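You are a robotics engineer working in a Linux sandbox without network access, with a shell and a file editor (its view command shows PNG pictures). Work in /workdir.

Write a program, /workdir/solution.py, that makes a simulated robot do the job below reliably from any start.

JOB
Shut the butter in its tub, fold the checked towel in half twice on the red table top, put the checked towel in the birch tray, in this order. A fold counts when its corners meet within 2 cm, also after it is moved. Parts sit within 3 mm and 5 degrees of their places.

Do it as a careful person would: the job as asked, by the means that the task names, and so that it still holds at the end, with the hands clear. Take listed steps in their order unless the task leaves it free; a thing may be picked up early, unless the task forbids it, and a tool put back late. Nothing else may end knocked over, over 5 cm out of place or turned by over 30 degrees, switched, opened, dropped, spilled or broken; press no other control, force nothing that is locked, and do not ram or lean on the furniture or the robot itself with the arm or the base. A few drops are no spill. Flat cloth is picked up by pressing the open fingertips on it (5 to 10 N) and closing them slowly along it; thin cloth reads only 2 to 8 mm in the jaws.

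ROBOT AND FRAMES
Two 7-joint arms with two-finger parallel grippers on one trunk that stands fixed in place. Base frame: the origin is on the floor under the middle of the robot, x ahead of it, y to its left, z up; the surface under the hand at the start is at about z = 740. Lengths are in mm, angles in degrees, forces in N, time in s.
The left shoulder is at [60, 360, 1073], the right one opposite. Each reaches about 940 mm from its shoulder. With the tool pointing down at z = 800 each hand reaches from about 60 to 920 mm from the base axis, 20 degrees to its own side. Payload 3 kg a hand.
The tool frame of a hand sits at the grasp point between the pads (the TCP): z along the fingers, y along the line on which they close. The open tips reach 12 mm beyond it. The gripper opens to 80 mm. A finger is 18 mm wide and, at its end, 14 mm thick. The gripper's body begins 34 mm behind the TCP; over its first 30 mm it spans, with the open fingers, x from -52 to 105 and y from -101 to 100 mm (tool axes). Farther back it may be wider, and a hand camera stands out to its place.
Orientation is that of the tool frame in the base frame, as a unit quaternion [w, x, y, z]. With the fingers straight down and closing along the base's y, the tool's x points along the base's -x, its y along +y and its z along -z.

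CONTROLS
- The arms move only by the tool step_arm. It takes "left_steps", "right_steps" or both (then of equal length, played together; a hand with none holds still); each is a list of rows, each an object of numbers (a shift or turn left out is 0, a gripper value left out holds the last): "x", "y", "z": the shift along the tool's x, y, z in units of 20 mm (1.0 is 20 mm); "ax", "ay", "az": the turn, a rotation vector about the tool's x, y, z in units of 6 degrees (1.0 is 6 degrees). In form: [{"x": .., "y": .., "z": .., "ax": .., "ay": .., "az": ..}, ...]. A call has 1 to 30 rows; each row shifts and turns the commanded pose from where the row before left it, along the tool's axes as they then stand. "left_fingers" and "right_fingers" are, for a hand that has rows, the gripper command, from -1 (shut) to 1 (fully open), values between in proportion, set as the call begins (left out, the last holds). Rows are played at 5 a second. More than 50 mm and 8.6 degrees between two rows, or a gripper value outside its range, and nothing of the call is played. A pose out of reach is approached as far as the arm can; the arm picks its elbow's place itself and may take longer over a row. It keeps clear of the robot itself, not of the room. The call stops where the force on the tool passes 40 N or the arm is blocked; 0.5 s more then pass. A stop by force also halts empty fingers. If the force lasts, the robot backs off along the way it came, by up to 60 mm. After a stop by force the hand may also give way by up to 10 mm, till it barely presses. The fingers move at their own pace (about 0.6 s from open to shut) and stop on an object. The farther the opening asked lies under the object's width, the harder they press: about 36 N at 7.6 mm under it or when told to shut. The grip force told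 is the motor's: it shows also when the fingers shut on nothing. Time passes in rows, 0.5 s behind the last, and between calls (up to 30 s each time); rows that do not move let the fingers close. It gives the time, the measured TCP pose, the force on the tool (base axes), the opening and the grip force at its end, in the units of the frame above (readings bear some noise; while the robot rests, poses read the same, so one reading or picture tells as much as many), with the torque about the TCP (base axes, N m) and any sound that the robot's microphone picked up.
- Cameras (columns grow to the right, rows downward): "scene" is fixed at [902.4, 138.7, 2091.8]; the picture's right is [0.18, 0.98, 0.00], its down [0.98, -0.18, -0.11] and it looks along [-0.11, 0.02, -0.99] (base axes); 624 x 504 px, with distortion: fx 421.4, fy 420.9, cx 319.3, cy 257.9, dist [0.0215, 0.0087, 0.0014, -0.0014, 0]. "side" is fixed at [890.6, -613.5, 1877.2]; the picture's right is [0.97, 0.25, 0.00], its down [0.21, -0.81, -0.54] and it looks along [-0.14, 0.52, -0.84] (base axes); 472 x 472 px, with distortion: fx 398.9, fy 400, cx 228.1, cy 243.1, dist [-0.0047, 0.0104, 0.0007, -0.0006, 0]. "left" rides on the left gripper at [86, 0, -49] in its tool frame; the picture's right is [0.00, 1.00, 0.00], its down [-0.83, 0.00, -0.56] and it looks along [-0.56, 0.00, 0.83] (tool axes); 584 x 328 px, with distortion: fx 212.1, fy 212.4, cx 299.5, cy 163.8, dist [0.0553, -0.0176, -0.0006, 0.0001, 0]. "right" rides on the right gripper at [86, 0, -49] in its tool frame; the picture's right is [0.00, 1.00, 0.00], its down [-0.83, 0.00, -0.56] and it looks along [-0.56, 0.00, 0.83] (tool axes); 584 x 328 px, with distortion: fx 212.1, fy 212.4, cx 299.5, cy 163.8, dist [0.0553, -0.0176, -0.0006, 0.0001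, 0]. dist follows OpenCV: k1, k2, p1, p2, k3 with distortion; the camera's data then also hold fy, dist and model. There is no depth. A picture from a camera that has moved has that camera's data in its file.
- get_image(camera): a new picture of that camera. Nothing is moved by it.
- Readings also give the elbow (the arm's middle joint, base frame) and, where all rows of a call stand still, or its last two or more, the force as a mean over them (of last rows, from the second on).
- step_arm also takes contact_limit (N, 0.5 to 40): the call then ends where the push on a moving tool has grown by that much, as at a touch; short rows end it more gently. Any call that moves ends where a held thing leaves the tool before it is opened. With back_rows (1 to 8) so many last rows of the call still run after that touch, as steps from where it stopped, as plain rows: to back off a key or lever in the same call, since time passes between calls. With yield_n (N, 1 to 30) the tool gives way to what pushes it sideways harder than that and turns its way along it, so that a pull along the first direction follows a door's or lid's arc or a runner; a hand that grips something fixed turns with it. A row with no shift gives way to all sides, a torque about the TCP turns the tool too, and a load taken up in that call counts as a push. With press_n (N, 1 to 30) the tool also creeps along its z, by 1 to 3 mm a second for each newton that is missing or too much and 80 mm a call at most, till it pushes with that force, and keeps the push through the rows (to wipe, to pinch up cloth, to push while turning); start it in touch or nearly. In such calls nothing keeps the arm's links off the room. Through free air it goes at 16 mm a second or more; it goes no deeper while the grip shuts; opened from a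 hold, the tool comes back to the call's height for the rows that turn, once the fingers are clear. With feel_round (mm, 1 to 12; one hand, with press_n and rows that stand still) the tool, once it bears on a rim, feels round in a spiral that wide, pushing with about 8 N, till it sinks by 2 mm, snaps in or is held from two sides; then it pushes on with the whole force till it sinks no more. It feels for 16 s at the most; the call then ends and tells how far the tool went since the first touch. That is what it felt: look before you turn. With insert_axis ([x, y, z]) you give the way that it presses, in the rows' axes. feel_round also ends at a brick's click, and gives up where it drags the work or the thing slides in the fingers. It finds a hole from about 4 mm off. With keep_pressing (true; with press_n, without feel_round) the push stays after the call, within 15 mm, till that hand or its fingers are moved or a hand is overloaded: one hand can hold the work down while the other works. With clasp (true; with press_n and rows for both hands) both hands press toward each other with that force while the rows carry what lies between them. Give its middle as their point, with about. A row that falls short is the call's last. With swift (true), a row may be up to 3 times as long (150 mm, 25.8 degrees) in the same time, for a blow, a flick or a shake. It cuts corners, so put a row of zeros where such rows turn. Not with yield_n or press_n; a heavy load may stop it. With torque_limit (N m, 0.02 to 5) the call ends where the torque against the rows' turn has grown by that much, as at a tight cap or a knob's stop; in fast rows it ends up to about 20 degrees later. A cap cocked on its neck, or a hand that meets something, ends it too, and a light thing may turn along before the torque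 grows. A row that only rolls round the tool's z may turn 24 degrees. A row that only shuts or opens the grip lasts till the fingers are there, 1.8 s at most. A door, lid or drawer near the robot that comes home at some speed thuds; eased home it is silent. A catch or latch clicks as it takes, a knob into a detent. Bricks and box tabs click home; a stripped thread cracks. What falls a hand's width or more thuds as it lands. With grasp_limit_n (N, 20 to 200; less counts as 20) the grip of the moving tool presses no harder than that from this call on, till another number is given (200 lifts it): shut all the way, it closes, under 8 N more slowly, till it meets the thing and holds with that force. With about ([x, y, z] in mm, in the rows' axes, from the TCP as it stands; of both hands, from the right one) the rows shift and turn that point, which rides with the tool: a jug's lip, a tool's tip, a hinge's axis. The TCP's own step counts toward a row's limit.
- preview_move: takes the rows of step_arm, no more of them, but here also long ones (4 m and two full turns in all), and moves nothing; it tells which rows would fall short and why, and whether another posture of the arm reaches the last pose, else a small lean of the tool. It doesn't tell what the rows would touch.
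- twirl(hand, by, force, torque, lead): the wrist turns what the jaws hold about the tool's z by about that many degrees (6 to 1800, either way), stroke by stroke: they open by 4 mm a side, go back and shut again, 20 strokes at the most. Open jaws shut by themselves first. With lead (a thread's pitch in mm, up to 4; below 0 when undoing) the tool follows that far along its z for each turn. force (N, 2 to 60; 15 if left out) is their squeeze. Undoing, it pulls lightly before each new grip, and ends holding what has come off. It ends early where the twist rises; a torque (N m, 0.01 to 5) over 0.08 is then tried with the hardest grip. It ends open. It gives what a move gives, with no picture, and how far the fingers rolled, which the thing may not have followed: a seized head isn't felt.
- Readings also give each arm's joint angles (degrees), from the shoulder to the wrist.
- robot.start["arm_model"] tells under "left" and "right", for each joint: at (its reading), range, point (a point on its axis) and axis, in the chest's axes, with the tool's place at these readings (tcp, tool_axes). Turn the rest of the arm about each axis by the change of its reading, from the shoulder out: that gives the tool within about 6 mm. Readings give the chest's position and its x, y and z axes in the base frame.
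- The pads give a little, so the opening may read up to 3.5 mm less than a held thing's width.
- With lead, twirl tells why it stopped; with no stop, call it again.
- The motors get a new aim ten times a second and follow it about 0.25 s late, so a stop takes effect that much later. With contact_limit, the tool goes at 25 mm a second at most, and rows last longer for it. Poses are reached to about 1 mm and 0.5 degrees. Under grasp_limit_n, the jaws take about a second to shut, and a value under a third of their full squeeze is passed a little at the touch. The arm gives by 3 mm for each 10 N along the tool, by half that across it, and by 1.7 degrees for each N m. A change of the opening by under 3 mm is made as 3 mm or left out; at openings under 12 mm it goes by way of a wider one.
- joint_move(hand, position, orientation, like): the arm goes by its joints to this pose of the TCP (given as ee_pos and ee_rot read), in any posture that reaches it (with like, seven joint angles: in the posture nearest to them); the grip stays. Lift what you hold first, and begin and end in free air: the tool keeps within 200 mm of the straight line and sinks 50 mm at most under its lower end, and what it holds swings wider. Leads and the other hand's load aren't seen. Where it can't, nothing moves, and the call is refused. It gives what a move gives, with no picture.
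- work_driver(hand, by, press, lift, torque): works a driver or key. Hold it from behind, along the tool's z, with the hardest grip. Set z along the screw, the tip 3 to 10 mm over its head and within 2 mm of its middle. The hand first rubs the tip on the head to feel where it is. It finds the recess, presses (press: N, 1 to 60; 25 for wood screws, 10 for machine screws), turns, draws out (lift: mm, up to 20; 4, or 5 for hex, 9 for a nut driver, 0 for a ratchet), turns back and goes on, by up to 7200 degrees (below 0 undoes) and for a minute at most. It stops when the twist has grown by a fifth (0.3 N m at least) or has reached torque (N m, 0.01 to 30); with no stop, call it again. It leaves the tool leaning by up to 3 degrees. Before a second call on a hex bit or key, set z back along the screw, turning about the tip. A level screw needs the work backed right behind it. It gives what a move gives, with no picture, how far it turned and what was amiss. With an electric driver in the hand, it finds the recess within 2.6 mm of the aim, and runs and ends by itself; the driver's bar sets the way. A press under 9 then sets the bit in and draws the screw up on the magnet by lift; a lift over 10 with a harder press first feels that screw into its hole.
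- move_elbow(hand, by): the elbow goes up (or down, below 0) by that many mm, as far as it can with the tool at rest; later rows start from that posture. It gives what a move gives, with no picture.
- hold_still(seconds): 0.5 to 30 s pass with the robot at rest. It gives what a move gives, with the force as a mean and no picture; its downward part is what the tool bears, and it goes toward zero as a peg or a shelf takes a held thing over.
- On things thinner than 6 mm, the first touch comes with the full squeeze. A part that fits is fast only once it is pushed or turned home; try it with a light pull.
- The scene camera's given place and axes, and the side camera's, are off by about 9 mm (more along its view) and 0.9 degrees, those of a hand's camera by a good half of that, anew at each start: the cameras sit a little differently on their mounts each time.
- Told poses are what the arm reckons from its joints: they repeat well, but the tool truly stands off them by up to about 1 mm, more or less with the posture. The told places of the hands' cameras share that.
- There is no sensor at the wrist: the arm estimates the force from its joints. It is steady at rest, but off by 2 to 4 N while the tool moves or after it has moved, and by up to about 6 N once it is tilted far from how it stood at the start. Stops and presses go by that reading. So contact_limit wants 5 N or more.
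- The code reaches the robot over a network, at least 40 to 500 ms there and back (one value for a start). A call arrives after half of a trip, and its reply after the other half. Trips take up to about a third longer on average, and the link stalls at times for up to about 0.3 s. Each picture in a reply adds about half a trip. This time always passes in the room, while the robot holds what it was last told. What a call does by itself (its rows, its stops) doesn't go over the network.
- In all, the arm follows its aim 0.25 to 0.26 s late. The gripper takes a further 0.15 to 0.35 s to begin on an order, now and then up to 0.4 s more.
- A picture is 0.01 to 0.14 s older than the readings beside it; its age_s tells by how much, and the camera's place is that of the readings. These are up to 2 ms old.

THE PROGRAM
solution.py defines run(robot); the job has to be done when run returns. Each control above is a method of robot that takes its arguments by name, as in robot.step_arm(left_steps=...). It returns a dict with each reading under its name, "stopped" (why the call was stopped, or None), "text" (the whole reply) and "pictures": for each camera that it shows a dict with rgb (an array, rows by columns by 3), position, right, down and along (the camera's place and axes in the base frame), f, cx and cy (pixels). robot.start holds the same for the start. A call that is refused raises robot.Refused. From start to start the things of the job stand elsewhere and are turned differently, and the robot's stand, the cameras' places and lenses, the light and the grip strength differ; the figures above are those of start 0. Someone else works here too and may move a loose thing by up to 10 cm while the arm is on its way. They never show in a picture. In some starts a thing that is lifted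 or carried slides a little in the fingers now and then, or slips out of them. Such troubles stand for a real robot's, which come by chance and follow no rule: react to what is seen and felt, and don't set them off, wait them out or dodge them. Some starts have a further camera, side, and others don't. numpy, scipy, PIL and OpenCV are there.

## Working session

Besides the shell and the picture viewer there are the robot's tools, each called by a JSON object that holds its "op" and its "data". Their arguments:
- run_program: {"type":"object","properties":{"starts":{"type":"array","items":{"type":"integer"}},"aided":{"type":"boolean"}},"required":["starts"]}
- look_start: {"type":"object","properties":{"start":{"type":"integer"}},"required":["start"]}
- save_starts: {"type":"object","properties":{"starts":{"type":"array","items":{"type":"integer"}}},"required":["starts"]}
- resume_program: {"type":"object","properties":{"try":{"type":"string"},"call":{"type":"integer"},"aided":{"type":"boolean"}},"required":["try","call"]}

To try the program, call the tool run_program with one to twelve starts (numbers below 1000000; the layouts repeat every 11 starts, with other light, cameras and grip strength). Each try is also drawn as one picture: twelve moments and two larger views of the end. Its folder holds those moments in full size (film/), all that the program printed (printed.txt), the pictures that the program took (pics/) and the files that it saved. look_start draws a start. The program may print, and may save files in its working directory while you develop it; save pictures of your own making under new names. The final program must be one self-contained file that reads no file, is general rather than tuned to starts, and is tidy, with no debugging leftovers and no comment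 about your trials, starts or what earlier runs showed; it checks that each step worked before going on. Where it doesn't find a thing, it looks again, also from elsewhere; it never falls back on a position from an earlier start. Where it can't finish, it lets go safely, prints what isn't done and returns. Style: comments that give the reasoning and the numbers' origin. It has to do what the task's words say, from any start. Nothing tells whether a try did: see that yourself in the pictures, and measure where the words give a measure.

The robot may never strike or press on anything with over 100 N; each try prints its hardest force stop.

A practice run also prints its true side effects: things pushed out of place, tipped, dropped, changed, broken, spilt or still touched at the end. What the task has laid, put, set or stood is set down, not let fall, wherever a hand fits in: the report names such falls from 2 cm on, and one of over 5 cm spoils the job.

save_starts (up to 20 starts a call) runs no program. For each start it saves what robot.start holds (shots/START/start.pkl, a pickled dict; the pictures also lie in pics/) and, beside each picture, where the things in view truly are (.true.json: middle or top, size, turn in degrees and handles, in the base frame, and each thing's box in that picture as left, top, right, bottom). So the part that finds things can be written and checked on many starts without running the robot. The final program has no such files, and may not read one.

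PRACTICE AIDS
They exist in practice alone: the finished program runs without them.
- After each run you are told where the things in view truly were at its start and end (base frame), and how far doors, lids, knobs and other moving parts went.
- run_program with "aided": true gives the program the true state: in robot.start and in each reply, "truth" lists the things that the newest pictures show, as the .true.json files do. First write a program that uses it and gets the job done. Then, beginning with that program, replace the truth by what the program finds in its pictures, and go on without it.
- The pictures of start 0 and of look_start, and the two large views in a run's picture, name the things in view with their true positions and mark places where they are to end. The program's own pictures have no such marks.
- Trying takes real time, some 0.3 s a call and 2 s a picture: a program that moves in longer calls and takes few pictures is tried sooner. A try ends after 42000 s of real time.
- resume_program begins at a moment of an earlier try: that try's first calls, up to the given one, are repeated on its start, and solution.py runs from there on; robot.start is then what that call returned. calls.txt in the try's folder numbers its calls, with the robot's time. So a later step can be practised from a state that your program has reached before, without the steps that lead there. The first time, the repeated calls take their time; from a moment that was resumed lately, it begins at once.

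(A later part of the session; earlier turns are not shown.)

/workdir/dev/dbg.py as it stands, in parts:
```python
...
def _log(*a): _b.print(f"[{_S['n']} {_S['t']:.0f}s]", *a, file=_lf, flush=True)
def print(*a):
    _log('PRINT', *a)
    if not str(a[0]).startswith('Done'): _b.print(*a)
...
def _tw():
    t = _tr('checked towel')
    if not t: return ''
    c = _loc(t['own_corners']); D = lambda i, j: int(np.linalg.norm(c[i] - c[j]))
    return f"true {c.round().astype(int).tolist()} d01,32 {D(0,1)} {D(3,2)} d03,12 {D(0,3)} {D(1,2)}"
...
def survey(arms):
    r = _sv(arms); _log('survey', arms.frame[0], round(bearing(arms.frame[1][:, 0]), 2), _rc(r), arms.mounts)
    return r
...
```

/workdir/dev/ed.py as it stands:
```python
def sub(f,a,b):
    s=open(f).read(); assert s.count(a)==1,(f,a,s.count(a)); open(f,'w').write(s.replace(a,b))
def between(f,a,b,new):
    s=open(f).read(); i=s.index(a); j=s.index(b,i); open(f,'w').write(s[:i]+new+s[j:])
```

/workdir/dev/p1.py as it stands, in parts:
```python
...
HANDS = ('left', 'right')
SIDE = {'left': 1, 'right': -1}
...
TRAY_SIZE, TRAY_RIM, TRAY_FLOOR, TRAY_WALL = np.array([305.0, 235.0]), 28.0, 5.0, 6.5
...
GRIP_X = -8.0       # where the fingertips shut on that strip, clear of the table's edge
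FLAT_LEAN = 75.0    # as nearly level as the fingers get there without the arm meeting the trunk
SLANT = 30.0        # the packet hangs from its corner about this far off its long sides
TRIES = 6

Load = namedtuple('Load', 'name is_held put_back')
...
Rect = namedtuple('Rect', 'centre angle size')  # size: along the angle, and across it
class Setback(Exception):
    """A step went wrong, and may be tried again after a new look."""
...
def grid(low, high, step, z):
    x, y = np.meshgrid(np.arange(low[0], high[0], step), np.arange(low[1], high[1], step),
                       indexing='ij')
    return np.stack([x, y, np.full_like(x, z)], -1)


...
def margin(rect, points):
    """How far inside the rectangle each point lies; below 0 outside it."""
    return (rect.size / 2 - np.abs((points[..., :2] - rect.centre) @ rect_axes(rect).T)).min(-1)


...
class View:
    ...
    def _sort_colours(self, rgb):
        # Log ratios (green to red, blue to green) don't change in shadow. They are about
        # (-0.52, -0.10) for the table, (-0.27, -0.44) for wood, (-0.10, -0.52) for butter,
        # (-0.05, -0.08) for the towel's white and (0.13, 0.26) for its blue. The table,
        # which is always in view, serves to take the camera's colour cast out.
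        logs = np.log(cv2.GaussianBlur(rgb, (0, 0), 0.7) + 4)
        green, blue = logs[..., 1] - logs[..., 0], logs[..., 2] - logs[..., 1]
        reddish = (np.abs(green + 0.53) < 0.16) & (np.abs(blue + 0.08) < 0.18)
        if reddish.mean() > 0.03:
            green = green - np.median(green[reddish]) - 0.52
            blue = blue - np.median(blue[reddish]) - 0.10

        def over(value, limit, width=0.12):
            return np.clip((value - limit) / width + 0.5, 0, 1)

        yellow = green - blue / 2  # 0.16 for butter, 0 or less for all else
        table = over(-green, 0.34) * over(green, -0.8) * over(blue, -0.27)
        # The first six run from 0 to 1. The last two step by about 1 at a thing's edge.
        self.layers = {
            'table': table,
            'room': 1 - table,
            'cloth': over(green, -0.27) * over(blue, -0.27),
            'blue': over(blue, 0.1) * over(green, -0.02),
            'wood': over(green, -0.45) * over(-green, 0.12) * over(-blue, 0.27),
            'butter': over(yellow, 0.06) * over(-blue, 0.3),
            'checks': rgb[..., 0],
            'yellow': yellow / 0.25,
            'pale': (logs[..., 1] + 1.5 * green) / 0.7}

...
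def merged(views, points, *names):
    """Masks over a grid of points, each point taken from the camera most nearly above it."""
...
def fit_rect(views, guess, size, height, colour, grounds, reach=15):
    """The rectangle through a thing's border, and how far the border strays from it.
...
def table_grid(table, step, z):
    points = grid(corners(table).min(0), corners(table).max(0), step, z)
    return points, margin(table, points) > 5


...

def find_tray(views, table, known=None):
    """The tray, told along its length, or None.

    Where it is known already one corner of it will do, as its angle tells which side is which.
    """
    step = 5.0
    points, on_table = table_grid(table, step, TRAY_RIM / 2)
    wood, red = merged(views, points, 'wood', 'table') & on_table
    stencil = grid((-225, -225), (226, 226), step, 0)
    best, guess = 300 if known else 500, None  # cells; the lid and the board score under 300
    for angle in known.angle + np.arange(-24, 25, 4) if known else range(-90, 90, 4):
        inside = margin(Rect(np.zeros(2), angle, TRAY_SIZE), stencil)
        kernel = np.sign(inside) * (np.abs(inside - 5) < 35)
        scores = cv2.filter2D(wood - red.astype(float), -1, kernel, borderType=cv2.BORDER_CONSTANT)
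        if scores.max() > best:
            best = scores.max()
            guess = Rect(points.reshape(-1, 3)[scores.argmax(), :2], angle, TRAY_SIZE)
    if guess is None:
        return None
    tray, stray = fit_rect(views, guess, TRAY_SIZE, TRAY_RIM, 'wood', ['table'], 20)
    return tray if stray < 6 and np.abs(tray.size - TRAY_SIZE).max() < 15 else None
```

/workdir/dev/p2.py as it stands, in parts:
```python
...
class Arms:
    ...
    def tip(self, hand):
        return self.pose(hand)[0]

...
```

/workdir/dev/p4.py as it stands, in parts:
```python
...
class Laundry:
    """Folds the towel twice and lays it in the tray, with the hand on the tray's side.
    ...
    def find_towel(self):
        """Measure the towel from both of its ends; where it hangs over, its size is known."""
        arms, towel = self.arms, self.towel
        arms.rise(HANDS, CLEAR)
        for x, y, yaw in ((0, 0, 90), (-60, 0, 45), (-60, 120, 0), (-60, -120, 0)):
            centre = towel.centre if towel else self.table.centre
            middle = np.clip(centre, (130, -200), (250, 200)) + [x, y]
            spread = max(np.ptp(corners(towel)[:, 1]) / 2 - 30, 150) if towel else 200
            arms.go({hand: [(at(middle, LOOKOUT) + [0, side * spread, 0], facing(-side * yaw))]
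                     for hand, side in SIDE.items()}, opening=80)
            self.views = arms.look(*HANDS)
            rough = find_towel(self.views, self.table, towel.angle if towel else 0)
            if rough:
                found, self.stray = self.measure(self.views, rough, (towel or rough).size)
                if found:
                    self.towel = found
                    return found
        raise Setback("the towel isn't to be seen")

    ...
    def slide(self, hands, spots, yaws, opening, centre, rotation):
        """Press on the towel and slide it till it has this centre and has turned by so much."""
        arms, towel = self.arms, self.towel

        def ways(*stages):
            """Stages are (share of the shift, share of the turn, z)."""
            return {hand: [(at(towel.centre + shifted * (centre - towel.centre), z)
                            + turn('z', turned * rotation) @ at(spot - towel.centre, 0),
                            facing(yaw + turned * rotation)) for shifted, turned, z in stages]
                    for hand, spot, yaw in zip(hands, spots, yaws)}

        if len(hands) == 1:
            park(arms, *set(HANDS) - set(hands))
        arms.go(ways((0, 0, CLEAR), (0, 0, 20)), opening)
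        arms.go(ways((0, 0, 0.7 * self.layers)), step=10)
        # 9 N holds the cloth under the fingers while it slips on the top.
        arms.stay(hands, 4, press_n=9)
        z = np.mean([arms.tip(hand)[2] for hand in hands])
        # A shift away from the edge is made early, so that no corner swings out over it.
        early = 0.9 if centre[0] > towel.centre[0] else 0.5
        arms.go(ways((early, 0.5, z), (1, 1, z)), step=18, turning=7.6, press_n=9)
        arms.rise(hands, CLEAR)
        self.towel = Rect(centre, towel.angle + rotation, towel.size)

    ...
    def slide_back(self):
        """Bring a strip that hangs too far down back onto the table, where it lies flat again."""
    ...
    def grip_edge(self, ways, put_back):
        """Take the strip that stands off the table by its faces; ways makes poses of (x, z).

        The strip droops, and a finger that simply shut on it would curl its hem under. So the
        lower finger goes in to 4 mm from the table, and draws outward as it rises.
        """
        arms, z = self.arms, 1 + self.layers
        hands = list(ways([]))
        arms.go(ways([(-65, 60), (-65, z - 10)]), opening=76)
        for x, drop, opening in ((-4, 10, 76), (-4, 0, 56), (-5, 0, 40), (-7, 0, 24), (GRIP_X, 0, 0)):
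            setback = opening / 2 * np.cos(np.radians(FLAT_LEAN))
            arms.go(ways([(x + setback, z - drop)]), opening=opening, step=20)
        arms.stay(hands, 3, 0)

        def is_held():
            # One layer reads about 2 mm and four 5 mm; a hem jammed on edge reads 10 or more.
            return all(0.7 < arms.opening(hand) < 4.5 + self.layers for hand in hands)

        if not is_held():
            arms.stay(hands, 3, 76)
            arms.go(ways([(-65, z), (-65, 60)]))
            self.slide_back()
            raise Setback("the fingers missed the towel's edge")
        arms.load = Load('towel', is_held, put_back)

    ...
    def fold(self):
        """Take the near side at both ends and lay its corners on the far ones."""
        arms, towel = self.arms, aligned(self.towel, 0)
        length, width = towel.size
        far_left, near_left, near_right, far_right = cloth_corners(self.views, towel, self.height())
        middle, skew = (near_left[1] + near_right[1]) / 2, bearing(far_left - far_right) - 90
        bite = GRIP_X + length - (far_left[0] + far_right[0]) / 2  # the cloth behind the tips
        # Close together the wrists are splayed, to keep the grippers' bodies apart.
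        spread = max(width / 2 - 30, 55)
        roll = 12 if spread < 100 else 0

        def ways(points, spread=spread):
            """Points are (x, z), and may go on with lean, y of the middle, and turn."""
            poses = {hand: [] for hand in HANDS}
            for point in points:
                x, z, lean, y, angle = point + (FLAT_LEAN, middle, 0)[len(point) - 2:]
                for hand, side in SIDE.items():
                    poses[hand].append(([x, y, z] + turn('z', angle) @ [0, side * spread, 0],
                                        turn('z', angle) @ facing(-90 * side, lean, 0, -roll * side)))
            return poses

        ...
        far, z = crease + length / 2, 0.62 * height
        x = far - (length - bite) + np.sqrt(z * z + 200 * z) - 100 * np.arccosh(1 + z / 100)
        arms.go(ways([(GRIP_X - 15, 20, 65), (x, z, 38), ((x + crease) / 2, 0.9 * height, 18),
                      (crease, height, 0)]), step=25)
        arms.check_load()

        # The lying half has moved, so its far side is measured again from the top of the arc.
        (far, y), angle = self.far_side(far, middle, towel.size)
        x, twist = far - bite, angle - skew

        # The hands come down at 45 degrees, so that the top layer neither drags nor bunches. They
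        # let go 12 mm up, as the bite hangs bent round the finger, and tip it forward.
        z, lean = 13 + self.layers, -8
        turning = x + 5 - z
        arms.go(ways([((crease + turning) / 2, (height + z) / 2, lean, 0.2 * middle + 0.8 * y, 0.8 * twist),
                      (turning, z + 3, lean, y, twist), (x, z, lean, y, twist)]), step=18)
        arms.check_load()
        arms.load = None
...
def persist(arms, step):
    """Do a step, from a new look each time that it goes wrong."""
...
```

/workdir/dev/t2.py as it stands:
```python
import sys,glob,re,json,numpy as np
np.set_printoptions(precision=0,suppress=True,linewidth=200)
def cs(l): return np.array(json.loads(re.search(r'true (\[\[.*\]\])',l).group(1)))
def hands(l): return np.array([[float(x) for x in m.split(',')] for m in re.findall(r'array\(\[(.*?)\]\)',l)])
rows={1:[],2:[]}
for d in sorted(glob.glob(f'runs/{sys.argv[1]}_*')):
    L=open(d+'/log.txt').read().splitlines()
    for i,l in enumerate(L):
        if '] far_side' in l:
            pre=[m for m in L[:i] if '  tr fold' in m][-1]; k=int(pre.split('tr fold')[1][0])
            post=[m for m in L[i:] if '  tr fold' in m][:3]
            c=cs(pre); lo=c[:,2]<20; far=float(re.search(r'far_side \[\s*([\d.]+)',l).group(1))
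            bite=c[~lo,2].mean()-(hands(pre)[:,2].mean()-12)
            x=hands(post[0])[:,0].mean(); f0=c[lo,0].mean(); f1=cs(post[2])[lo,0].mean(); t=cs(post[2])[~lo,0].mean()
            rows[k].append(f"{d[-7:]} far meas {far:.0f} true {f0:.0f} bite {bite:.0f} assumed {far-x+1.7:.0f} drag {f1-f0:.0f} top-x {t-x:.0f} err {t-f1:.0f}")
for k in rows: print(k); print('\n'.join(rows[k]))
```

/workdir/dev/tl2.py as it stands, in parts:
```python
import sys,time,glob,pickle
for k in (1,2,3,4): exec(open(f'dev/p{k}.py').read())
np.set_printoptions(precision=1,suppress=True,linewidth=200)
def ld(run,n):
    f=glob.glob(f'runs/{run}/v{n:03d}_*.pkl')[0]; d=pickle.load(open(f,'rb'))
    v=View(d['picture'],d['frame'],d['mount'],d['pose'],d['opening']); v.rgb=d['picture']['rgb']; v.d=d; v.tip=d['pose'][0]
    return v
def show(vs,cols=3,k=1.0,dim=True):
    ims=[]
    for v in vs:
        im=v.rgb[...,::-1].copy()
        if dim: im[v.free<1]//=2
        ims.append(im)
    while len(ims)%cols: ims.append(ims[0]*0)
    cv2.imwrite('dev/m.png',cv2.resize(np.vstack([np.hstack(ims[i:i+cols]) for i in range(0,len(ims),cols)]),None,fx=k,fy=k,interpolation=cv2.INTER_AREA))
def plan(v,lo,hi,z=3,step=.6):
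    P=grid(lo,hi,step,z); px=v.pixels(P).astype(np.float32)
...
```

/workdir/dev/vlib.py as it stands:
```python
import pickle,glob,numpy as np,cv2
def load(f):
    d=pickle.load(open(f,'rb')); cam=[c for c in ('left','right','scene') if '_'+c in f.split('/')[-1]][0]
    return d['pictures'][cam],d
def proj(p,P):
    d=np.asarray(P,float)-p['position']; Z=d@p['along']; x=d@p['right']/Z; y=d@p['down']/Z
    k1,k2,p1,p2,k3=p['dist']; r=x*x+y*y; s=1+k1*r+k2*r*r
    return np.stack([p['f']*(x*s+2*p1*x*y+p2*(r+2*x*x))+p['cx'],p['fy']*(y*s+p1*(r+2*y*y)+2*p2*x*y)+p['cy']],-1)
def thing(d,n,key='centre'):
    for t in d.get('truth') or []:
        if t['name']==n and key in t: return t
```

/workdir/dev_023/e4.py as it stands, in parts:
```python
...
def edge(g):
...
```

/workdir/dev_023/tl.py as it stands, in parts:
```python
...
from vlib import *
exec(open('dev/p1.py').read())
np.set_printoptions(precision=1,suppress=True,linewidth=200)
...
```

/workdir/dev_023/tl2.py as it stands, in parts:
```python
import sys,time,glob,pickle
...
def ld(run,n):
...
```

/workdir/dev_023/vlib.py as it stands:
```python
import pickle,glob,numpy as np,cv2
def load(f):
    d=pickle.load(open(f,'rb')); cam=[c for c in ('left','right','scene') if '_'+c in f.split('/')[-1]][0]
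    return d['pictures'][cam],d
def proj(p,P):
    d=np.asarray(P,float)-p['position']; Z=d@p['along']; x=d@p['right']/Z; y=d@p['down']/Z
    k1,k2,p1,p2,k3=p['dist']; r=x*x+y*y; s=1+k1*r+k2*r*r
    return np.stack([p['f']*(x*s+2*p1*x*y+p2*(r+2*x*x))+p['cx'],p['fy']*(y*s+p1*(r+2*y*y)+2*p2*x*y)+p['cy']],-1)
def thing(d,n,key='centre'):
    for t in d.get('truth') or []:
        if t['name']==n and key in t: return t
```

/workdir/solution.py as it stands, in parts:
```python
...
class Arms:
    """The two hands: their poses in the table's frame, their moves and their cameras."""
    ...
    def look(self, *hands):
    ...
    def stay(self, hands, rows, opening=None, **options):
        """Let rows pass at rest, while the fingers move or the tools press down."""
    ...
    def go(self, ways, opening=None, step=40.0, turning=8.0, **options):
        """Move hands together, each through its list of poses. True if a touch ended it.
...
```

```bash
cd /workdir; cp -r dev dev_027; cat > dev/e1.py <<'E'
exec(open('dev/ed.py').read())
between('dev/p1.py','def find_tray(views','    tray, stray = fit_rect(views, guess, TRAY_SIZE','''def find_tray(views, table, known=None):
    """The tray, told along its length, or None.

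    Half of it must show, since the tub too looks like a corner of it. Near where it is known to
    stand a tenth will do, and its known angle tells which side is which.
    """
    step = 5.0
    points, on_table = table_grid(table, step, TRAY_RIM / 2)
    wood, red = merged(views, points, 'wood', 'table') & on_table
    allowed = np.linalg.norm(points[..., :2] - known.centre, axis=-1) < 130 if known else on_table
    stencil = grid((-225, -225), (226, 226), step, 0)
    best, guess = (0.1 if known else 0.5) * TRAY_SIZE.prod() / step ** 2, None
    for angle in known.angle + np.arange(-24, 25, 4) if known else range(-90, 90, 4):
        # Wood inside the outline and red in a band round it count for it, the reverse against.
        inside = margin(Rect(np.zeros(2), angle, TRAY_SIZE), stencil)
        kernel = np.sign(inside) * (inside > -10)
        scores = allowed * cv2.filter2D(wood - red.astype(float), -1, kernel,
                                        borderType=cv2.BORDER_CONSTANT)
        if scores.max() > best:
            best = scores.max()
            guess = Rect(points.reshape(-1, 3)[scores.argmax(), :2], angle, TRAY_SIZE)
    if guess is None:
        return None
''')
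sub('dev/p1.py',"""        # The first six run from 0 to 1. The last two step by about 1 at a thing's edge.
""","""        wood = over(green, -0.45) * over(-green, 0.12) * over(-blue, 0.27)
        # The first six run from 0 to 1. 'checks' is the red channel, in which the towel's pattern
        # is plainest. 'yellow' steps by about 1 at the butter's edge, and 'pale' at that of wood.
""")
sub('dev/p1.py',"""            'wood': over(green, -0.45) * over(-green, 0.12) * over(-blue, 0.27),
""","""            'wood': cv2.morphologyEx(wood, cv2.MORPH_CLOSE, np.ones((5, 5))),  # over shadow lines
""")
E
python3 dev/e1.py; cat > dev/t3.py <<'E'
exec(open('dev/tl2.py').read())
import re,os
for d in sorted(glob.glob('runs/027_*')+glob.glob('runs/023_*')):
    L=open(d+'/log.txt').read().splitlines(); run=d[5:]
    m=[l for l in L if '] survey' in l][0]; n=re.findall(r'\[([-\d. ]+)\]',m.split('survey')[1])
    table=Rect(np.array(n[1].split(),float),0.,np.array(n[2].split(),float))
    out=[]; known=None
    for l in L:
        if '] tray ' not in l: continue
        k=int(l[1:].split()[0]); v=ld(run,k); vs=[v]
        t=[t for t in v.d['truth'] if t['name']=='birch tray' and 'top' in t]
        o,ax=v.d['frame']; true=((np.array(t[0]['top'])-o)@ax)[:2] if t else None
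        kn=None
        if os.path.exists(f'{d}/v{k-1:03d}_left.pkl') and abs(v.tip[2]-280)>5: vs=[ld(run,k-1),v]; kn=known
        elif os.path.exists(f'{d}/v{k-2:03d}_right.pkl'): vs=[ld(run,k-2),v]; kn=known
        r=find_tray(vs,table,kn)
        if r and not kn: known=r
        out.append(('K' if kn else '')+('-' if r is None else str((r.centre-true).round().astype(int)) if true is not None else '??')+('' if ('None' in l)==(r is None) else '!'))
    print(run,*out)
E
python3 dev/t3.py
```

```text
023_start1 - [3 0] - [3 0] - K[ 1 -2] K[ 1 -2]
023_start2 - [1 0] - [1 0] [ 3 -2] K[ 1 -2] K[ 1 -2]
023_start21 - [-1  1] - [-1  2] [-1  1]! K[-1  0] K[-1  0] -! - -! [ 39 -29] K[27 41] K[27 41] [ 39 -29] K[27 41] K[27 41] [ 39 -29] K[26 42] K[26 42]
023_start22 - [4 3] - K- - K- - K- - K- - K- - K- - K- - K- - K- - K- - K- - K- - K- - K[-5 -5]! - K- -! - K- - K- - K- - K- - K- - K- - K- - K-
023_start24 - [-1 -1] - [-1 -1] [-1 -1] K[-1 -2] K[-1 -2]
023_start3 - [1 1] - [0 1] - K[0 0] K[0 0]
023_start30 - [1 2] - [1 2] - K[1 1] K[1 1]
023_start34 - [2 1] - [2 1] - K[0 0] K[0 0]
023_start4 - [-2 -1] - [-2 -1] [-1 -1]! K[-2 -1] K[-2 -1]
023_start40 - [-2  1] - [-2  1] [-2  1]! K[-2  1] K[-2  1]
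027_start21 - [0 2]! [-3 -4] -! -! -! -! -! -!
027_start22 - [4 3] - [4 3] K[1 1] K[2 2] K[2 2]
027_start30 - [1 2] - [1 2] K[1 1] K[1 1] K[1 1]
027_start48 - [-1  1] - [-2  1] K[1 0] K[-1  1] K[-1  1]
027_start49 - [0 3] -! -! -! - [0 3] K[2 1] K[0 2] K[0 2]
027_start50 -!
027_start51 - [ 0 -1] - [ 0 -1] K[ 0 -2] K[-1 -1] K[-1 -1]
027_start52 - [ 0 -1] - [ 0 -1] K[-1 -2] K[ 0 -2] K[ 0 -2]
027_start53 - [3 2] - [2 2] K[-3  0] K[ 2 -1] K[ 2 -1]
027_start56 - [4 2] - [4 2] K[ 2 -1] K[1 1] K[1 1]
027_start57 - [0 0] - [0 0] K[-2 -1] K[ 0 -1] K[ 0 -1]
027_start58 - [0 1] -! -! -! -! -!
```

```bash
cd /workdir; cat > dev/e2.py <<'E'
exec(open('dev/ed.py').read())
f='dev/p4.py'
sub(f,"""        arms.go(ways((0, 0, 0.7 * self.layers)), step=10)
        # 9 N holds the cloth under the fingers while it slips on the top.
        arms.stay(hands, 4, press_n=9)
""","""        arms.go(ways((0, 0, 3 + self.layers)), step=10)
        # 9 N holds the cloth under the fingers while it slips on the top.
        arms.stay(hands, 5, press_n=9)
""")
sub(f,"""        lower finger goes in to 4 mm from the table, and draws outward as it rises.
""","""        lower finger goes in to 7 mm from the table, and keeps that distance as it rises.
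""")
sub(f,"((-4, 10, 76), (-4, 0, 56), (-5, 0, 40), (-7, 0, 24), (GRIP_X, 0, 0))","((-7, 10, 76), (-6, 0, 56), (-6, 0, 40), (-7, 0, 24), (GRIP_X, 0, 0))")
sub(f,"""        roll = 12 if spread < 100 else 0
""","""        roll = 12 if spread < 100 else 0
        # The first crease stands up as a tube, which would jam the jaws; both keep away from it.
        aside = ASIDE * (self.layers - 1) * SIDE[self.helper]
""")
sub(f,"[0, side * spread, 0],\n","[0, side * spread + aside, 0],\n")
sub(f,"""        x, twist = far - bite, angle - skew
""","""        # Two layers bend more widely round the finger, and reach 7 mm farther once let go.
        x, twist = far - bite - 7 * (self.layers - 1), angle - skew
""")
sub('dev/p1.py',"TRIES = 6\n","ASIDE = 9\nTRIES = 6\n")
E
python3 dev/e2.py; cat > dev/x_jam.py <<'E'

# ---- experiment: repeat the second fold's grip
_cnt = dict(n=0)
_ge0 = Laundry.grip_edge
def _ge(self, ways, put_back):
    global ASIDE
    arms = self.arms
    if self.layers != 2: return _ge0(self, ways, put_back)
    z = 1 + self.layers; hands = list(ways([]))
    arms.go(ways([(-65, 60), (-65, z - 10)]), opening=76)
    for x, drop, opening in ((-7, 10, 76), (-6, 0, 56), (-6, 0, 40), (-7, 0, 24), (GRIP_X, 0, 0)):
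        setback = opening / 2 * np.cos(np.radians(FLAT_LEAN))
        arms.go(ways([(x + setback, z - drop)]), opening=opening, step=20)
        if opening in (76, 24): arms.look('right')
    arms.stay(hands, 3, 0)
    arms.look(*HANDS)
    _log('GRIP aside', ASIDE, [arms.opening(h) for h in hands], _tw())
    _cnt['n'] += 1
    held = lambda: all(0.7 < arms.opening(h) < 6.5 for h in hands)
    if _cnt['n'] < 4 or not held():
        ASIDE = 9 if _cnt['n'] in (1, 3, 4, 5) else 0
        arms.stay(hands, 3, 76)
        arms.go(ways([(-65, z), (-65, 60)]))
        self.slide_back()
        raise Setback('again')
    arms.load = Load('towel', held, put_back)
Laundry.grip_edge = _ge
def _run(robot):
    global ASIDE
    ASIDE = 0
    arms = Arms(robot)
    table = persist(arms, lambda: survey(arms))
    L = Laundry(arms, table)
    persist(arms, L.fold_once); _log('Done: fold the towel once')
    persist(arms, L.fold_again); _log('Done: fold it again')
E
cat dev/p[1-4].py dev/dbg.py dev/x_jam.py > solution.py; python3 -c "import ast;ast.parse(open('solution.py').read())"
```

```text
(no output)
```

{"op": "run_program", "data": {"starts": [21,22,30,48,49,50,51,52,53,56,57,58], "aided": true}}

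```text
start 21: the program crashed; ended at 488 s after 366 calls; force stops 0; side effects: none; picture: runs/028_start21/film.png
truly, at the start (base frame, mm): butter tub middle [851.0, 370.0, 770.0], turned -109.0 degrees; fluted butter pat middle [590.0, 354.0, 766.0], turned -101.0 degrees; butter tub lid middle [724.0, 372.0, 759.0], turned -87.0 degrees; checked towel middle [780.0, -5.0, 742.0], its own corners [[631.0, -233.0, 741.0], [929.0, -232.0, 741.0], [933.0, 224.0, 741.0], [625.0, 224.0, 741.0]], 98% lying open; red table top top [820.0, -55.0, 740.0], turned -90.0 degrees; birch tray top [769.0, -416.0, 745.0], turned -88.0 degrees; round butter board middle [590.0, 354.0, 744.0], turned -101.0 degrees; birch tray middle [769.0, -416.0, 754.0], turned -88.0 degrees
truly, at the end (base frame, mm): butter tub middle [851.0, 370.0, 770.0], turned -109.0 degrees; fluted butter pat middle [590.0, 354.0, 766.0], turned -101.0 degrees; butter tub lid middle [724.0, 372.0, 759.0], turned -87.0 degrees; checked towel middle [743.0, 0.0, 742.0], its own corners [[970.0, 75.0, 743.0], [965.0, 79.0, 741.0], [514.0, 71.0, 741.0], [517.0, 74.0, 742.0]], 53% lying open; red table top top [820.0, -55.0, 740.0], turned -90.0 degrees; birch tray top [769.0, -416.0, 745.0], turned -88.0 degrees; birch tray middle [769.0, -416.0, 754.0], turned -88.0 degrees; round butter board middle [590.0, 354.0, 744.0], turned -101.0 degrees
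Setback: again.
Setback: again.
Setback: again.
Setback: again.
Setback: again.
Setback: again.
Traceback (most recent call last):
  File "solution.py", line 1618, in run
    try: _run(_Robot(robot))
         ~~~~^^^^^^^^^^^^^^^
  File "solution.py", line 1654, in _run
    persist(arms, L.fold_again); _log('Done: fold it again')
    ~~~~~~~^^^^^^^^^^^^^^^^^^^^
  File "solution.py", line 1491, in persist
    raise Failed(f'it went wrong {TRIES} times')
<run_path>.Failed: it went wrong 6 times

start 22: the program ran to its end; ended at 316 s after 236 calls; force stops 0; side effects: none; picture: runs/028_start22/film.png
truly, at the start (base frame, mm): butter tub middle [840.0, 356.0, 770.0], turned -112.0 degrees; fluted butter pat middle [579.0, 287.0, 766.0], turned -77.0 degrees; butter tub lid middle [704.0, 378.0, 759.0], turned -96.0 degrees; checked towel middle [780.0, -5.0, 742.0], its own corners [[631.0, -233.0, 741.0], [929.0, -232.0, 741.0], [933.0, 224.0, 741.0], [625.0, 224.0, 741.0]], 98% lying open; red table top top [820.0, -55.0, 740.0], turned -90.0 degrees; birch tray top [799.0, -399.0, 745.0], turned -93.0 degrees; birch tray middle [799.0, -399.0, 754.0], turned -93.0 degrees
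truly, at the end (base frame, mm): butter tub middle [840.0, 356.0, 770.0], turned -112.0 degrees; fluted butter pat middle [579.0, 287.0, 766.0], turned -77.0 degrees; butter tub lid middle [704.0, 378.0, 759.0], turned -96.0 degrees; checked towel middle [670.0, 8.0, 744.0], its own corners [[773.0, 91.0, 742.0], [771.0, 91.0, 741.0], [778.0, 77.0, 746.0], [778.0, 88.0, 743.0]], 26% lying open; red table top top [820.0, -55.0, 740.0], turned -90.0 degrees; birch tray top [799.0, -399.0, 745.0], turned -93.0 degrees; round butter board middle [579.0, 287.0, 744.0], turned -77.0 degrees; birch tray middle [799.0, -399.0, 754.0], turned -93.0 degrees
Setback: again.
Setback: again.
Setback: again.

start 30: the program ran to its end; ended at 355 s after 258 calls; force stops 0; side effects: none; picture: runs/028_start30/film.png
truly, at the start (base frame, mm): butter tub middle [862.0, 368.0, 770.0], turned -68.0 degrees; fluted butter pat middle [590.0, 306.0, 766.0], turned -119.0 degrees; butter tub lid middle [729.0, 362.0, 759.0], turned -79.0 degrees; checked towel middle [780.0, -5.0, 742.0], its own corners [[631.0, -233.0, 741.0], [929.0, -232.0, 741.0], [933.0, 224.0, 741.0], [625.0, 224.0, 741.0]], 98% lying open; red table top top [820.0, -55.0, 740.0], turned -90.0 degrees; birch tray top [692.0, -371.0, 745.0], turned -87.0 degrees; round butter board middle [590.0, 306.0, 744.0], turned -119.0 degrees; birch tray middle [692.0, -371.0, 754.0], turned -87.0 degrees
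truly, at the end (base frame, mm): butter tub middle [862.0, 368.0, 770.0], turned -68.0 degrees; fluted butter pat middle [590.0, 306.0, 766.0], turned -119.0 degrees; butter tub lid middle [729.0, 362.0, 759.0], turned -79.0 degrees; checked towel middle [671.0, -4.0, 744.0], its own corners [[781.0, 71.0, 742.0], [782.0, 68.0, 741.0], [778.0, 62.0, 746.0], [781.0, 68.0, 744.0]], 25% lying open; red table top top [820.0, -55.0, 740.0], turned -90.0 degrees; birch tray top [692.0, -371.0, 745.0], turned -87.0 degrees; round butter board middle [590.0, 306.0, 744.0], turned -119.0 degrees; birch tray middle [692.0, -371.0, 754.0], turned -87.0 degrees
Setback: again.
Setback: again.
Setback: again.

start 48: the program ran to its end; ended at 451 s after 288 calls; force stops 0; side effects: none; picture: runs/028_start48/film.png
truly, at the start (base frame, mm): butter tub middle [853.0, 336.0, 770.0], turned -69.0 degrees; fluted butter pat middle [583.0, 374.0, 766.0], turned -94.0 degrees; butter tub lid middle [711.0, 365.0, 759.0], turned -83.0 degrees; checked towel middle [780.0, -5.0, 742.0], its own corners [[631.0, -233.0, 741.0], [929.0, -232.0, 741.0], [933.0, 224.0, 741.0], [625.0, 224.0, 741.0]], 98% lying open; red table top top [820.0, -55.0, 740.0], turned -90.0 degrees; birch tray top [728.0, -390.0, 745.0], turned -76.0 degrees; round butter board middle [583.0, 374.0, 744.0], turned -94.0 degrees; birch tray middle [728.0, -390.0, 754.0], turned -76.0 degrees
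truly, at the end (base frame, mm): butter tub middle [853.0, 336.0, 770.0], turned -69.0 degrees; fluted butter pat middle [583.0, 374.0, 766.0], turned -94.0 degrees; butter tub lid middle [711.0, 365.0, 759.0], turned -83.0 degrees; checked towel middle [679.0, 9.0, 744.0], its own corners [[789.0, 83.0, 742.0], [786.0, 85.0, 741.0], [786.0, 83.0, 745.0], [787.0, 85.0, 743.0]], 28% lying open; red table top top [820.0, -55.0, 740.0], turned -90.0 degrees; birch tray top [728.0, -390.0, 745.0], turned -76.0 degrees; round butter board middle [583.0, 374.0, 744.0], turned -94.0 degrees; birch tray middle [728.0, -390.0, 754.0], turned -76.0 degrees
Setback: again.
Setback: again.
Setback: again.
Setback: again.

start 49: the program ran to its end; ended at 419 s after 299 calls; force stops 0; side effects: none; picture: runs/028_start49/film.png
truly, at the start (base frame, mm): butter tub middle [843.0, 362.0, 770.0], turned -118.0 degrees; fluted butter pat middle [591.0, 373.0, 766.0], turned -88.0 degrees; butter tub lid middle [710.0, 330.0, 759.0], turned -90.0 degrees; checked towel middle [780.0, -5.0, 742.0], its own corners [[631.0, -233.0, 741.0], [929.0, -232.0, 741.0], [933.0, 224.0, 741.0], [625.0, 224.0, 741.0]], 98% lying open; red table top top [820.0, -55.0, 740.0], turned -90.0 degrees; birch tray top [699.0, -407.0, 745.0], turned -93.0 degrees
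truly, at the end (base frame, mm): butter tub middle [843.0, 362.0, 770.0], turned -118.0 degrees; fluted butter pat middle [591.0, 373.0, 766.0], turned -88.0 degrees; butter tub lid middle [710.0, 330.0, 759.0], turned -90.0 degrees; checked towel middle [664.0, 0.0, 744.0], its own corners [[766.0, 78.0, 742.0], [763.0, 81.0, 741.0], [774.0, 71.0, 746.0], [775.0, 79.0, 744.0]], 27% lying open; red table top top [820.0, -55.0, 740.0], turned -90.0 degrees; birch tray top [699.0, -407.0, 745.0], turned -93.0 degrees; round butter board middle [591.0, 373.0, 744.0], turned -88.0 degrees; birch tray middle [699.0, -407.0, 754.0], turned -93.0 degrees
Setback: again.
Setback: again.
Setback: again.
Setback: again.

start 50: the program ran to its end; ended at 319 s after 225 calls; force stops 0; side effects: none; picture: runs/028_start50/film.png
truly, at the start (base frame, mm): butter tub middle [865.0, 340.0, 770.0], turned -80.0 degrees; fluted butter pat middle [592.0, 327.0, 766.0], turned -82.0 degrees; butter tub lid middle [707.0, 294.0, 759.0], turned -96.0 degrees; checked towel middle [780.0, -5.0, 742.0], its own corners [[631.0, -233.0, 741.0], [929.0, -232.0, 741.0], [933.0, 224.0, 741.0], [625.0, 224.0, 741.0]], 98% lying open; red table top top [820.0, -55.0, 740.0], turned -90.0 degrees; birch tray top [736.0, -360.0, 745.0], turned -92.0 degrees; round butter board middle [592.0, 327.0, 744.0], turned -82.0 degrees; birch tray middle [736.0, -360.0, 754.0], turned -92.0 degrees
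truly, at the end (base frame, mm): butter tub middle [865.0, 340.0, 770.0], turned -80.0 degrees; fluted butter pat middle [592.0, 327.0, 766.0], turned -82.0 degrees; butter tub lid middle [707.0, 294.0, 759.0], turned -96.0 degrees; checked towel middle [670.0, 18.0, 743.0], its own corners [[781.0, 95.0, 743.0], [779.0, 94.0, 741.0], [774.0, 95.0, 746.0], [775.0, 96.0, 744.0]], 26% lying open; red table top top [820.0, -55.0, 740.0], turned -90.0 degrees; birch tray top [736.0, -360.0, 745.0], turned -92.0 degrees; round butter board middle [592.0, 327.0, 744.0], turned -82.0 degrees; birch tray middle [736.0, -360.0, 754.0], turned -92.0 degrees
Setback: again.
Setback: again.
Setback: again.

start 51: the program ran to its end; ended at 339 s after 225 calls; force stops 0; side effects: none; picture: runs/028_start51/film.png
truly, at the start (base frame, mm): butter tub middle [840.0, 325.0, 770.0], turned -83.0 degrees; fluted butter pat middle [571.0, 274.0, 766.0], turned -89.0 degrees; butter tub lid middle [688.0, 344.0, 759.0], turned -103.0 degrees; checked towel middle [780.0, -5.0, 742.0], its own corners [[631.0, -233.0, 741.0], [929.0, -232.0, 741.0], [933.0, 224.0, 741.0], [625.0, 224.0, 741.0]], 98% lying open; red table top top [820.0, -55.0, 740.0], turned -90.0 degrees; birch tray top [740.0, -403.0, 745.0], turned -84.0 degrees; round butter board middle [571.0, 274.0, 744.0], turned -89.0 degrees; birch tray middle [740.0, -403.0, 754.0], turned -84.0 degrees
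truly, at the end (base frame, mm): butter tub middle [840.0, 325.0, 770.0], turned -83.0 degrees; fluted butter pat middle [571.0, 274.0, 766.0], turned -89.0 degrees; butter tub lid middle [688.0, 344.0, 759.0], turned -103.0 degrees; checked towel middle [666.0, 6.0, 744.0], its own corners [[776.0, 84.0, 742.0], [775.0, 87.0, 741.0], [768.0, 86.0, 746.0], [769.0, 82.0, 744.0]], 27% lying open; red table top top [820.0, -55.0, 740.0], turned -90.0 degrees; birch tray top [740.0, -403.0, 745.0], turned -84.0 degrees; round butter board middle [571.0, 274.0, 744.0], turned -89.0 degrees; birch tray middle [740.0, -403.0, 754.0], turned -84.0 degrees
Setback: again.
Setback: again.
Setback: again.

start 52: the program ran to its end; ended at 314 s after 236 calls; force stops 0; side effects: none; picture: runs/028_start52/film.png
truly, at the start (base frame, mm): butter tub middle [862.0, 368.0, 770.0], turned -68.0 degrees; fluted butter pat middle [590.0, 306.0, 766.0], turned -119.0 degrees; butter tub lid middle [729.0, 362.0, 759.0], turned -79.0 degrees; checked towel middle [780.0, -5.0, 742.0], its own corners [[631.0, -233.0, 741.0], [929.0, -232.0, 741.0], [933.0, 224.0, 741.0], [625.0, 224.0, 741.0]], 98% lying open; red table top top [820.0, -55.0, 740.0], turned -90.0 degrees; birch tray top [692.0, -371.0, 745.0], turned -87.0 degrees; round butter board middle [590.0, 306.0, 744.0], turned -119.0 degrees; birch tray middle [692.0, -371.0, 754.0], turned -87.0 degrees
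truly, at the end (base frame, mm): butter tub middle [862.0, 368.0, 770.0], turned -68.0 degrees; fluted butter pat middle [590.0, 306.0, 766.0], turned -119.0 degrees; butter tub lid middle [729.0, 362.0, 759.0], turned -79.0 degrees; checked towel middle [677.0, 12.0, 744.0], its own corners [[781.0, 95.0, 742.0], [780.0, 97.0, 741.0], [773.0, 96.0, 746.0], [774.0, 97.0, 744.0]], 27% lying open; red table top top [820.0, -55.0, 740.0], turned -90.0 degrees; birch tray top [692.0, -371.0, 745.0], turned -87.0 degrees; round butter board middle [590.0, 306.0, 744.0], turned -119.0 degrees; birch tray middle [692.0, -371.0, 754.0], turned -87.0 degrees
Setback: again.
Setback: again.
Setback: again.

start 53: the program ran to its end; ended at 385 s after 236 calls; force stops 0; side effects: none; picture: runs/028_start53/film.png
truly, at the start (base frame, mm): butter tub middle [830.0, 351.0, 770.0], turned -97.0 degrees; fluted butter pat middle [599.0, 314.0, 766.0], turned -98.0 degrees; butter tub lid middle [710.0, 330.0, 759.0], turned -90.0 degrees; checked towel middle [780.0, -5.0, 742.0], its own corners [[631.0, -233.0, 741.0], [929.0, -232.0, 741.0], [933.0, 224.0, 741.0], [625.0, 224.0, 741.0]], 98% lying open; red table top top [820.0, -55.0, 740.0], turned -90.0 degrees; birch tray top [769.0, -420.0, 745.0], turned -89.0 degrees; round butter board middle [599.0, 314.0, 744.0], turned -98.0 degrees
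truly, at the end (base frame, mm): butter tub middle [830.0, 351.0, 770.0], turned -97.0 degrees; fluted butter pat middle [599.0, 314.0, 766.0], turned -98.0 degrees; butter tub lid middle [710.0, 330.0, 759.0], turned -90.0 degrees; checked towel middle [676.0, 24.0, 743.0], its own corners [[790.0, 94.0, 743.0], [788.0, 94.0, 741.0], [785.0, 95.0, 746.0], [788.0, 94.0, 744.0]], 27% lying open; red table top top [820.0, -55.0, 740.0], turned -90.0 degrees; birch tray top [769.0, -420.0, 745.0], turned -89.0 degrees; round butter board middle [599.0, 314.0, 744.0], turned -98.0 degrees; birch tray middle [769.0, -420.0, 754.0], turned -89.0 degrees
Setback: again.
Setback: again.
Setback: again.

start 56: the program ran to its end; ended at 351 s after 247 calls; force stops 0; side effects: none; picture: runs/028_start56/film.png
truly, at the start (base frame, mm): butter tub middle [860.0, 335.0, 770.0], turned -53.0 degrees; fluted butter pat middle [580.0, 341.0, 766.0], turned -80.0 degrees; butter tub lid middle [719.0, 302.0, 759.0], turned -82.0 degrees; checked towel middle [780.0, -5.0, 742.0], its own corners [[631.0, -233.0, 741.0], [929.0, -232.0, 741.0], [933.0, 224.0, 741.0], [625.0, 224.0, 741.0]], 98% lying open; red table top top [820.0, -55.0, 740.0], turned -90.0 degrees; birch tray top [810.0, -401.0, 745.0], turned -84.0 degrees; round butter board middle [580.0, 341.0, 744.0], turned -80.0 degrees; birch tray middle [810.0, -401.0, 754.0], turned -84.0 degrees
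truly, at the end (base frame, mm): butter tub middle [860.0, 335.0, 770.0], turned -53.0 degrees; fluted butter pat middle [580.0, 341.0, 766.0], turned -80.0 degrees; butter tub lid middle [719.0, 302.0, 759.0], turned -82.0 degrees; checked towel middle [672.0, 7.0, 744.0], its own corners [[777.0, 85.0, 743.0], [776.0, 83.0, 741.0], [780.0, 79.0, 746.0], [781.0, 86.0, 744.0]], 25% lying open; red table top top [820.0, -55.0, 740.0], turned -90.0 degrees; birch tray top [810.0, -401.0, 745.0], turned -84.0 degrees; round butter board middle [580.0, 341.0, 744.0], turned -80.0 degrees; birch tray middle [810.0, -401.0, 754.0], turned -84.0 degrees
Setback: again.
Setback: again.
Setback: again.

start 57: the program ran to its end; ended at 423 s after 236 calls; force stops 0; side effects: none; picture: runs/028_start57/film.png
truly, at the start (base frame, mm): butter tub middle [848.0, 311.0, 770.0], turned -70.0 degrees; fluted butter pat middle [583.0, 322.0, 766.0], turned -89.0 degrees; butter tub lid middle [713.0, 372.0, 759.0], turned -81.0 degrees; checked towel middle [780.0, -5.0, 742.0], its own corners [[631.0, -233.0, 741.0], [929.0, -232.0, 741.0], [933.0, 224.0, 741.0], [625.0, 224.0, 741.0]], 98% lying open; red table top top [820.0, -55.0, 740.0], turned -90.0 degrees; birch tray top [711.0, -382.0, 745.0], turned -92.0 degrees; round butter board middle [583.0, 322.0, 744.0], turned -89.0 degrees; birch tray middle [711.0, -382.0, 754.0], turned -92.0 degrees
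truly, at the end (base frame, mm): butter tub middle [848.0, 311.0, 770.0], turned -70.0 degrees; fluted butter pat middle [583.0, 322.0, 766.0], turned -89.0 degrees; butter tub lid middle [713.0, 372.0, 759.0], turned -81.0 degrees; checked towel middle [667.0, 6.0, 744.0], its own corners [[774.0, 86.0, 742.0], [773.0, 87.0, 741.0], [768.0, 87.0, 745.0], [771.0, 84.0, 744.0]], 26% lying open; red table top top [820.0, -55.0, 740.0], turned -90.0 degrees; birch tray top [711.0, -382.0, 745.0], turned -92.0 degrees; round butter board middle [583.0, 322.0, 744.0], turned -89.0 degrees; birch tray middle [711.0, -382.0, 754.0], turned -92.0 degrees
Setback: again.
Setback: again.
Setback: again.

start 58: the program crashed; ended at 564 s after 322 calls; force stops 0; side effects: none; picture: runs/028_start58/film.png
truly, at the start (base frame, mm): butter tub middle [850.0, 339.0, 770.0], turned -54.0 degrees; fluted butter pat middle [592.0, 304.0, 766.0], turned -72.0 degrees; butter tub lid middle [711.0, 342.0, 759.0], turned -90.0 degrees; checked towel middle [780.0, -5.0, 742.0], its own corners [[631.0, -233.0, 741.0], [929.0, -232.0, 741.0], [933.0, 224.0, 741.0], [625.0, 224.0, 741.0]], 98% lying open; red table top top [820.0, -55.0, 740.0], turned -90.0 degrees; birch tray top [765.0, -398.0, 745.0], turned -99.0 degrees; round butter board middle [592.0, 304.0, 744.0], turned -72.0 degrees; birch tray middle [765.0, -398.0, 754.0], turned -99.0 degrees
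truly, at the end (base frame, mm): butter tub middle [850.0, 339.0, 770.0], turned -54.0 degrees; fluted butter pat middle [592.0, 304.0, 766.0], turned -72.0 degrees; butter tub lid middle [711.0, 342.0, 759.0], turned -90.0 degrees; checked towel middle [743.0, -1.0, 742.0], its own corners [[970.0, 72.0, 743.0], [967.0, 76.0, 741.0], [515.0, 72.0, 741.0], [517.0, 76.0, 742.0]], 52% lying open; red table top top [820.0, -55.0, 740.0], turned -90.0 degrees; birch tray top [765.0, -398.0, 745.0], turned -99.0 degrees; birch tray middle [765.0, -398.0, 754.0], turned -99.0 degrees; round butter board middle [592.0, 304.0, 744.0], turned -72.0 degrees
Setback: again.
Setback: again.
Setback: again.
Setback: again.
Setback: again.
Setback: again.
Traceback (most recent call last):
  File "solution.py", line 1618, in run
    try: _run(_Robot(robot))
         ~~~~^^^^^^^^^^^^^^^
  File "solution.py", line 1654, in _run
    persist(arms, L.fold_again); _log('Done: fold it again')
    ~~~~~~~^^^^^^^^^^^^^^^^^^^^
  File "solution.py", line 1491, in persist
    raise Failed(f'it went wrong {TRIES} times')
<run_path>.Failed: it went wrong 6 times
```

```bash
cd /workdir; for d in runs/028_*; do echo -n "${d#runs/028_}: "; grep GRIP $d/log.txt | sed -E 's/^\[([0-9]+) .*aside ([0-9]) (\[[^]]*\]) true.*\[(-?[0-9]+), (-?[0-9]+), -?[0-9]+\]\] d01.*/#\1 a\2 \3 c\4,\5;/' | tr '\n' ' '; echo; done; python3 dev/t2.py 028
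```

```text
start21: #92 a0 [2.8, 2.8] c-28,76; #144 a9 [2.8, 14.3] c-30,75; #196 a0 [2.8, 15.7] c-31,79; #248 a9 [2.8, 15.7] c-30,77; #300 a9 [2.8, 15.7] c-29,77; #352 a9 [2.8, 15.4] c-29,74; 
start22: #92 a0 [2.8, 12.9] c-32,77; #133 a9 [2.5, 2.8] c-30,73; #185 a0 [2.8, 3.4] c-35,75; #226 a9 [2.5, 2.8] c-34,67; 
start30: #92 a0 [3.1, 3.1] c-28,80; #144 a9 [3.1, 15.6] c-31,73; #196 a0 [3.1, 3.1] c-31,75; #248 a9 [3.1, 3.4] c-30,77; 
start48: #92 a0 [2.9, 2.7] c-28,76; #133 a9 [2.5, 2.5] c-26,74; #185 a0 [2.7, 2.7] c-30,71; #237 a9 [2.7, 11.2] c-31,73; #278 a9 [2.5, 2.7] c-26,76; 
start49: #92 a0 [2.9, 2.9] c-27,79; #144 a9 [2.8, 14.0] c-32,75; #196 a0 [2.8, 13.2] c-36,76; #237 a9 [2.9, 15.2] c-30,79; #289 a9 [2.8, 3.1] c-35,77; 
start50: #92 a0 [2.9, 2.6] c-26,79; #133 a9 [2.6, 2.6] c-26,75; #174 a0 [2.6, 2.6] c-24,76; #215 a9 [2.6, 2.6] c-24,76; 
start51: #92 a0 [2.7, 2.7] c-27,74; #133 a9 [2.3, 2.7] c-25,73; #174 a0 [2.7, 2.7] c-23,74; #215 a9 [2.3, 2.7] c-22,73; 
start52: #92 a0 [2.8, 11.5] c-30,76; #133 a9 [2.5, 2.5] c-23,78; #174 a0 [2.5, 2.5] c-20,80; #226 a9 [2.5, 2.5] c-25,78; 
start53: #92 a0 [2.8, 3.0] c-30,76; #133 a9 [2.8, 2.8] c-28,72; #185 a0 [2.8, 13.1] c-33,74; #226 a9 [2.8, 2.5] c-27,75; 
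start56: #92 a0 [2.9, 13.0] c-29,78; #133 a9 [2.6, 2.9] c-26,78; #185 a0 [2.9, 3.5] c-28,80; #237 a9 [2.6, 3.5] c-32,78; 
start57: #92 a0 [2.7, 2.7] c-28,72; #133 a9 [2.6, 2.7] c-22,74; #174 a0 [2.7, 2.7] c-23,74; #226 a9 [2.6, 2.7] c-26,75; 
start58: #92 a0 [2.7, 2.7] c-24,78; #133 a9 [2.7, 2.7] c-27,75; #174 a0 [2.8, 2.7] c-26,77; #226 a9 [2.7, 12.5] c-29,76; #267 a9 [2.8, 14.6] c-28,77; #308 a9 [2.7, 10.4] c-26,76; 
1
start21 far meas 194 true 193 bite 16 assumed 20 drag 8 top-x 23 err -2
start22 far meas 190 true 190 bite 19 assumed 20 drag 8 top-x 26 err 0
start30 far meas 193 true 192 bite 19 assumed 21 drag 5 top-x 26 err 2
start48 far meas 192 true 192 bite 18 assumed 21 drag 4 top-x 22 err -1
start49 far meas 192 true 192 bite 18 assumed 21 drag 6 top-x 25 err 0
start50 far meas 193 true 192 bite 19 assumed 21 drag 7 top-x 26 err 0
start51 far meas 194 true 196 bite 16 assumed 21 drag 2 top-x 19 err -4
start52 far meas 192 true 192 bite 19 assumed 22 drag 3 top-x 22 err -2
start53 far meas 191 true 190 bite 19 assumed 21 drag 7 top-x 27 err 0
start56 far meas 192 true 191 bite 18 assumed 21 drag 4 top-x 23 err 0
start57 far meas 192 true 192 bite 18 assumed 22 drag 1 top-x 19 err -4
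start58 far meas 193 true 194 bite 18 assumed 20 drag 8 top-x 26 err -0
2
start22 far meas 258 true 252 bite 28 assumed 23 drag 9 top-x 31 err 6
start30 far meas 258 true 258 bite 20 assumed 25 drag 14 top-x 34 err -2
start48 far meas 265 true 260 bite 20 assumed 22 drag 18 top-x 31 err -1
start49 far meas 257 true 253 bite 27 assumed 26 drag 2 top-x 32 err 10
start50 far meas 266 true 260 bite 18 assumed 24 drag 10 top-x 21 err -6
start51 far meas 264 true 260 bite 14 assumed 22 drag 6 top-x 16 err -7
start52 far meas 267 true 264 bite 18 assumed 25 drag 9 top-x 22 err -7
start53 far meas 267 true 261 bite 21 assumed 23 drag 18 top-x 30 err -2
start56 far meas 262 true 259 bite 26 assumed 27 drag 6 top-x 33 err 4
start57 far meas 263 true 261 bite 16 assumed 25 drag 4 top-x 20 err -4
```

```bash
cd /workdir; cat > dev/t1.py <<'E'
exec(open('dev/tl2.py').read())
ims=[]
for run,n in (('028_start21',92),('028_start21',196),('028_start58',267),('028_start52',92)):
    fs=sorted(int(f.split('/v')[1][:3]) for f in glob.glob(f'runs/{run}/v*_right.pkl'))
    fs=[k for k in fs if k<=n][-3:]
    ims.append(np.hstack([ld(run,k).rgb[100:,170:430,::-1] for k in fs]))
cv2.imwrite('dev/m.png',cv2.resize(np.vstack(ims),None,fx=1.5,fy=1.5,interpolation=cv2.INTER_CUBIC))
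E
python3 dev/t1.py
```

```text
(no output)
```

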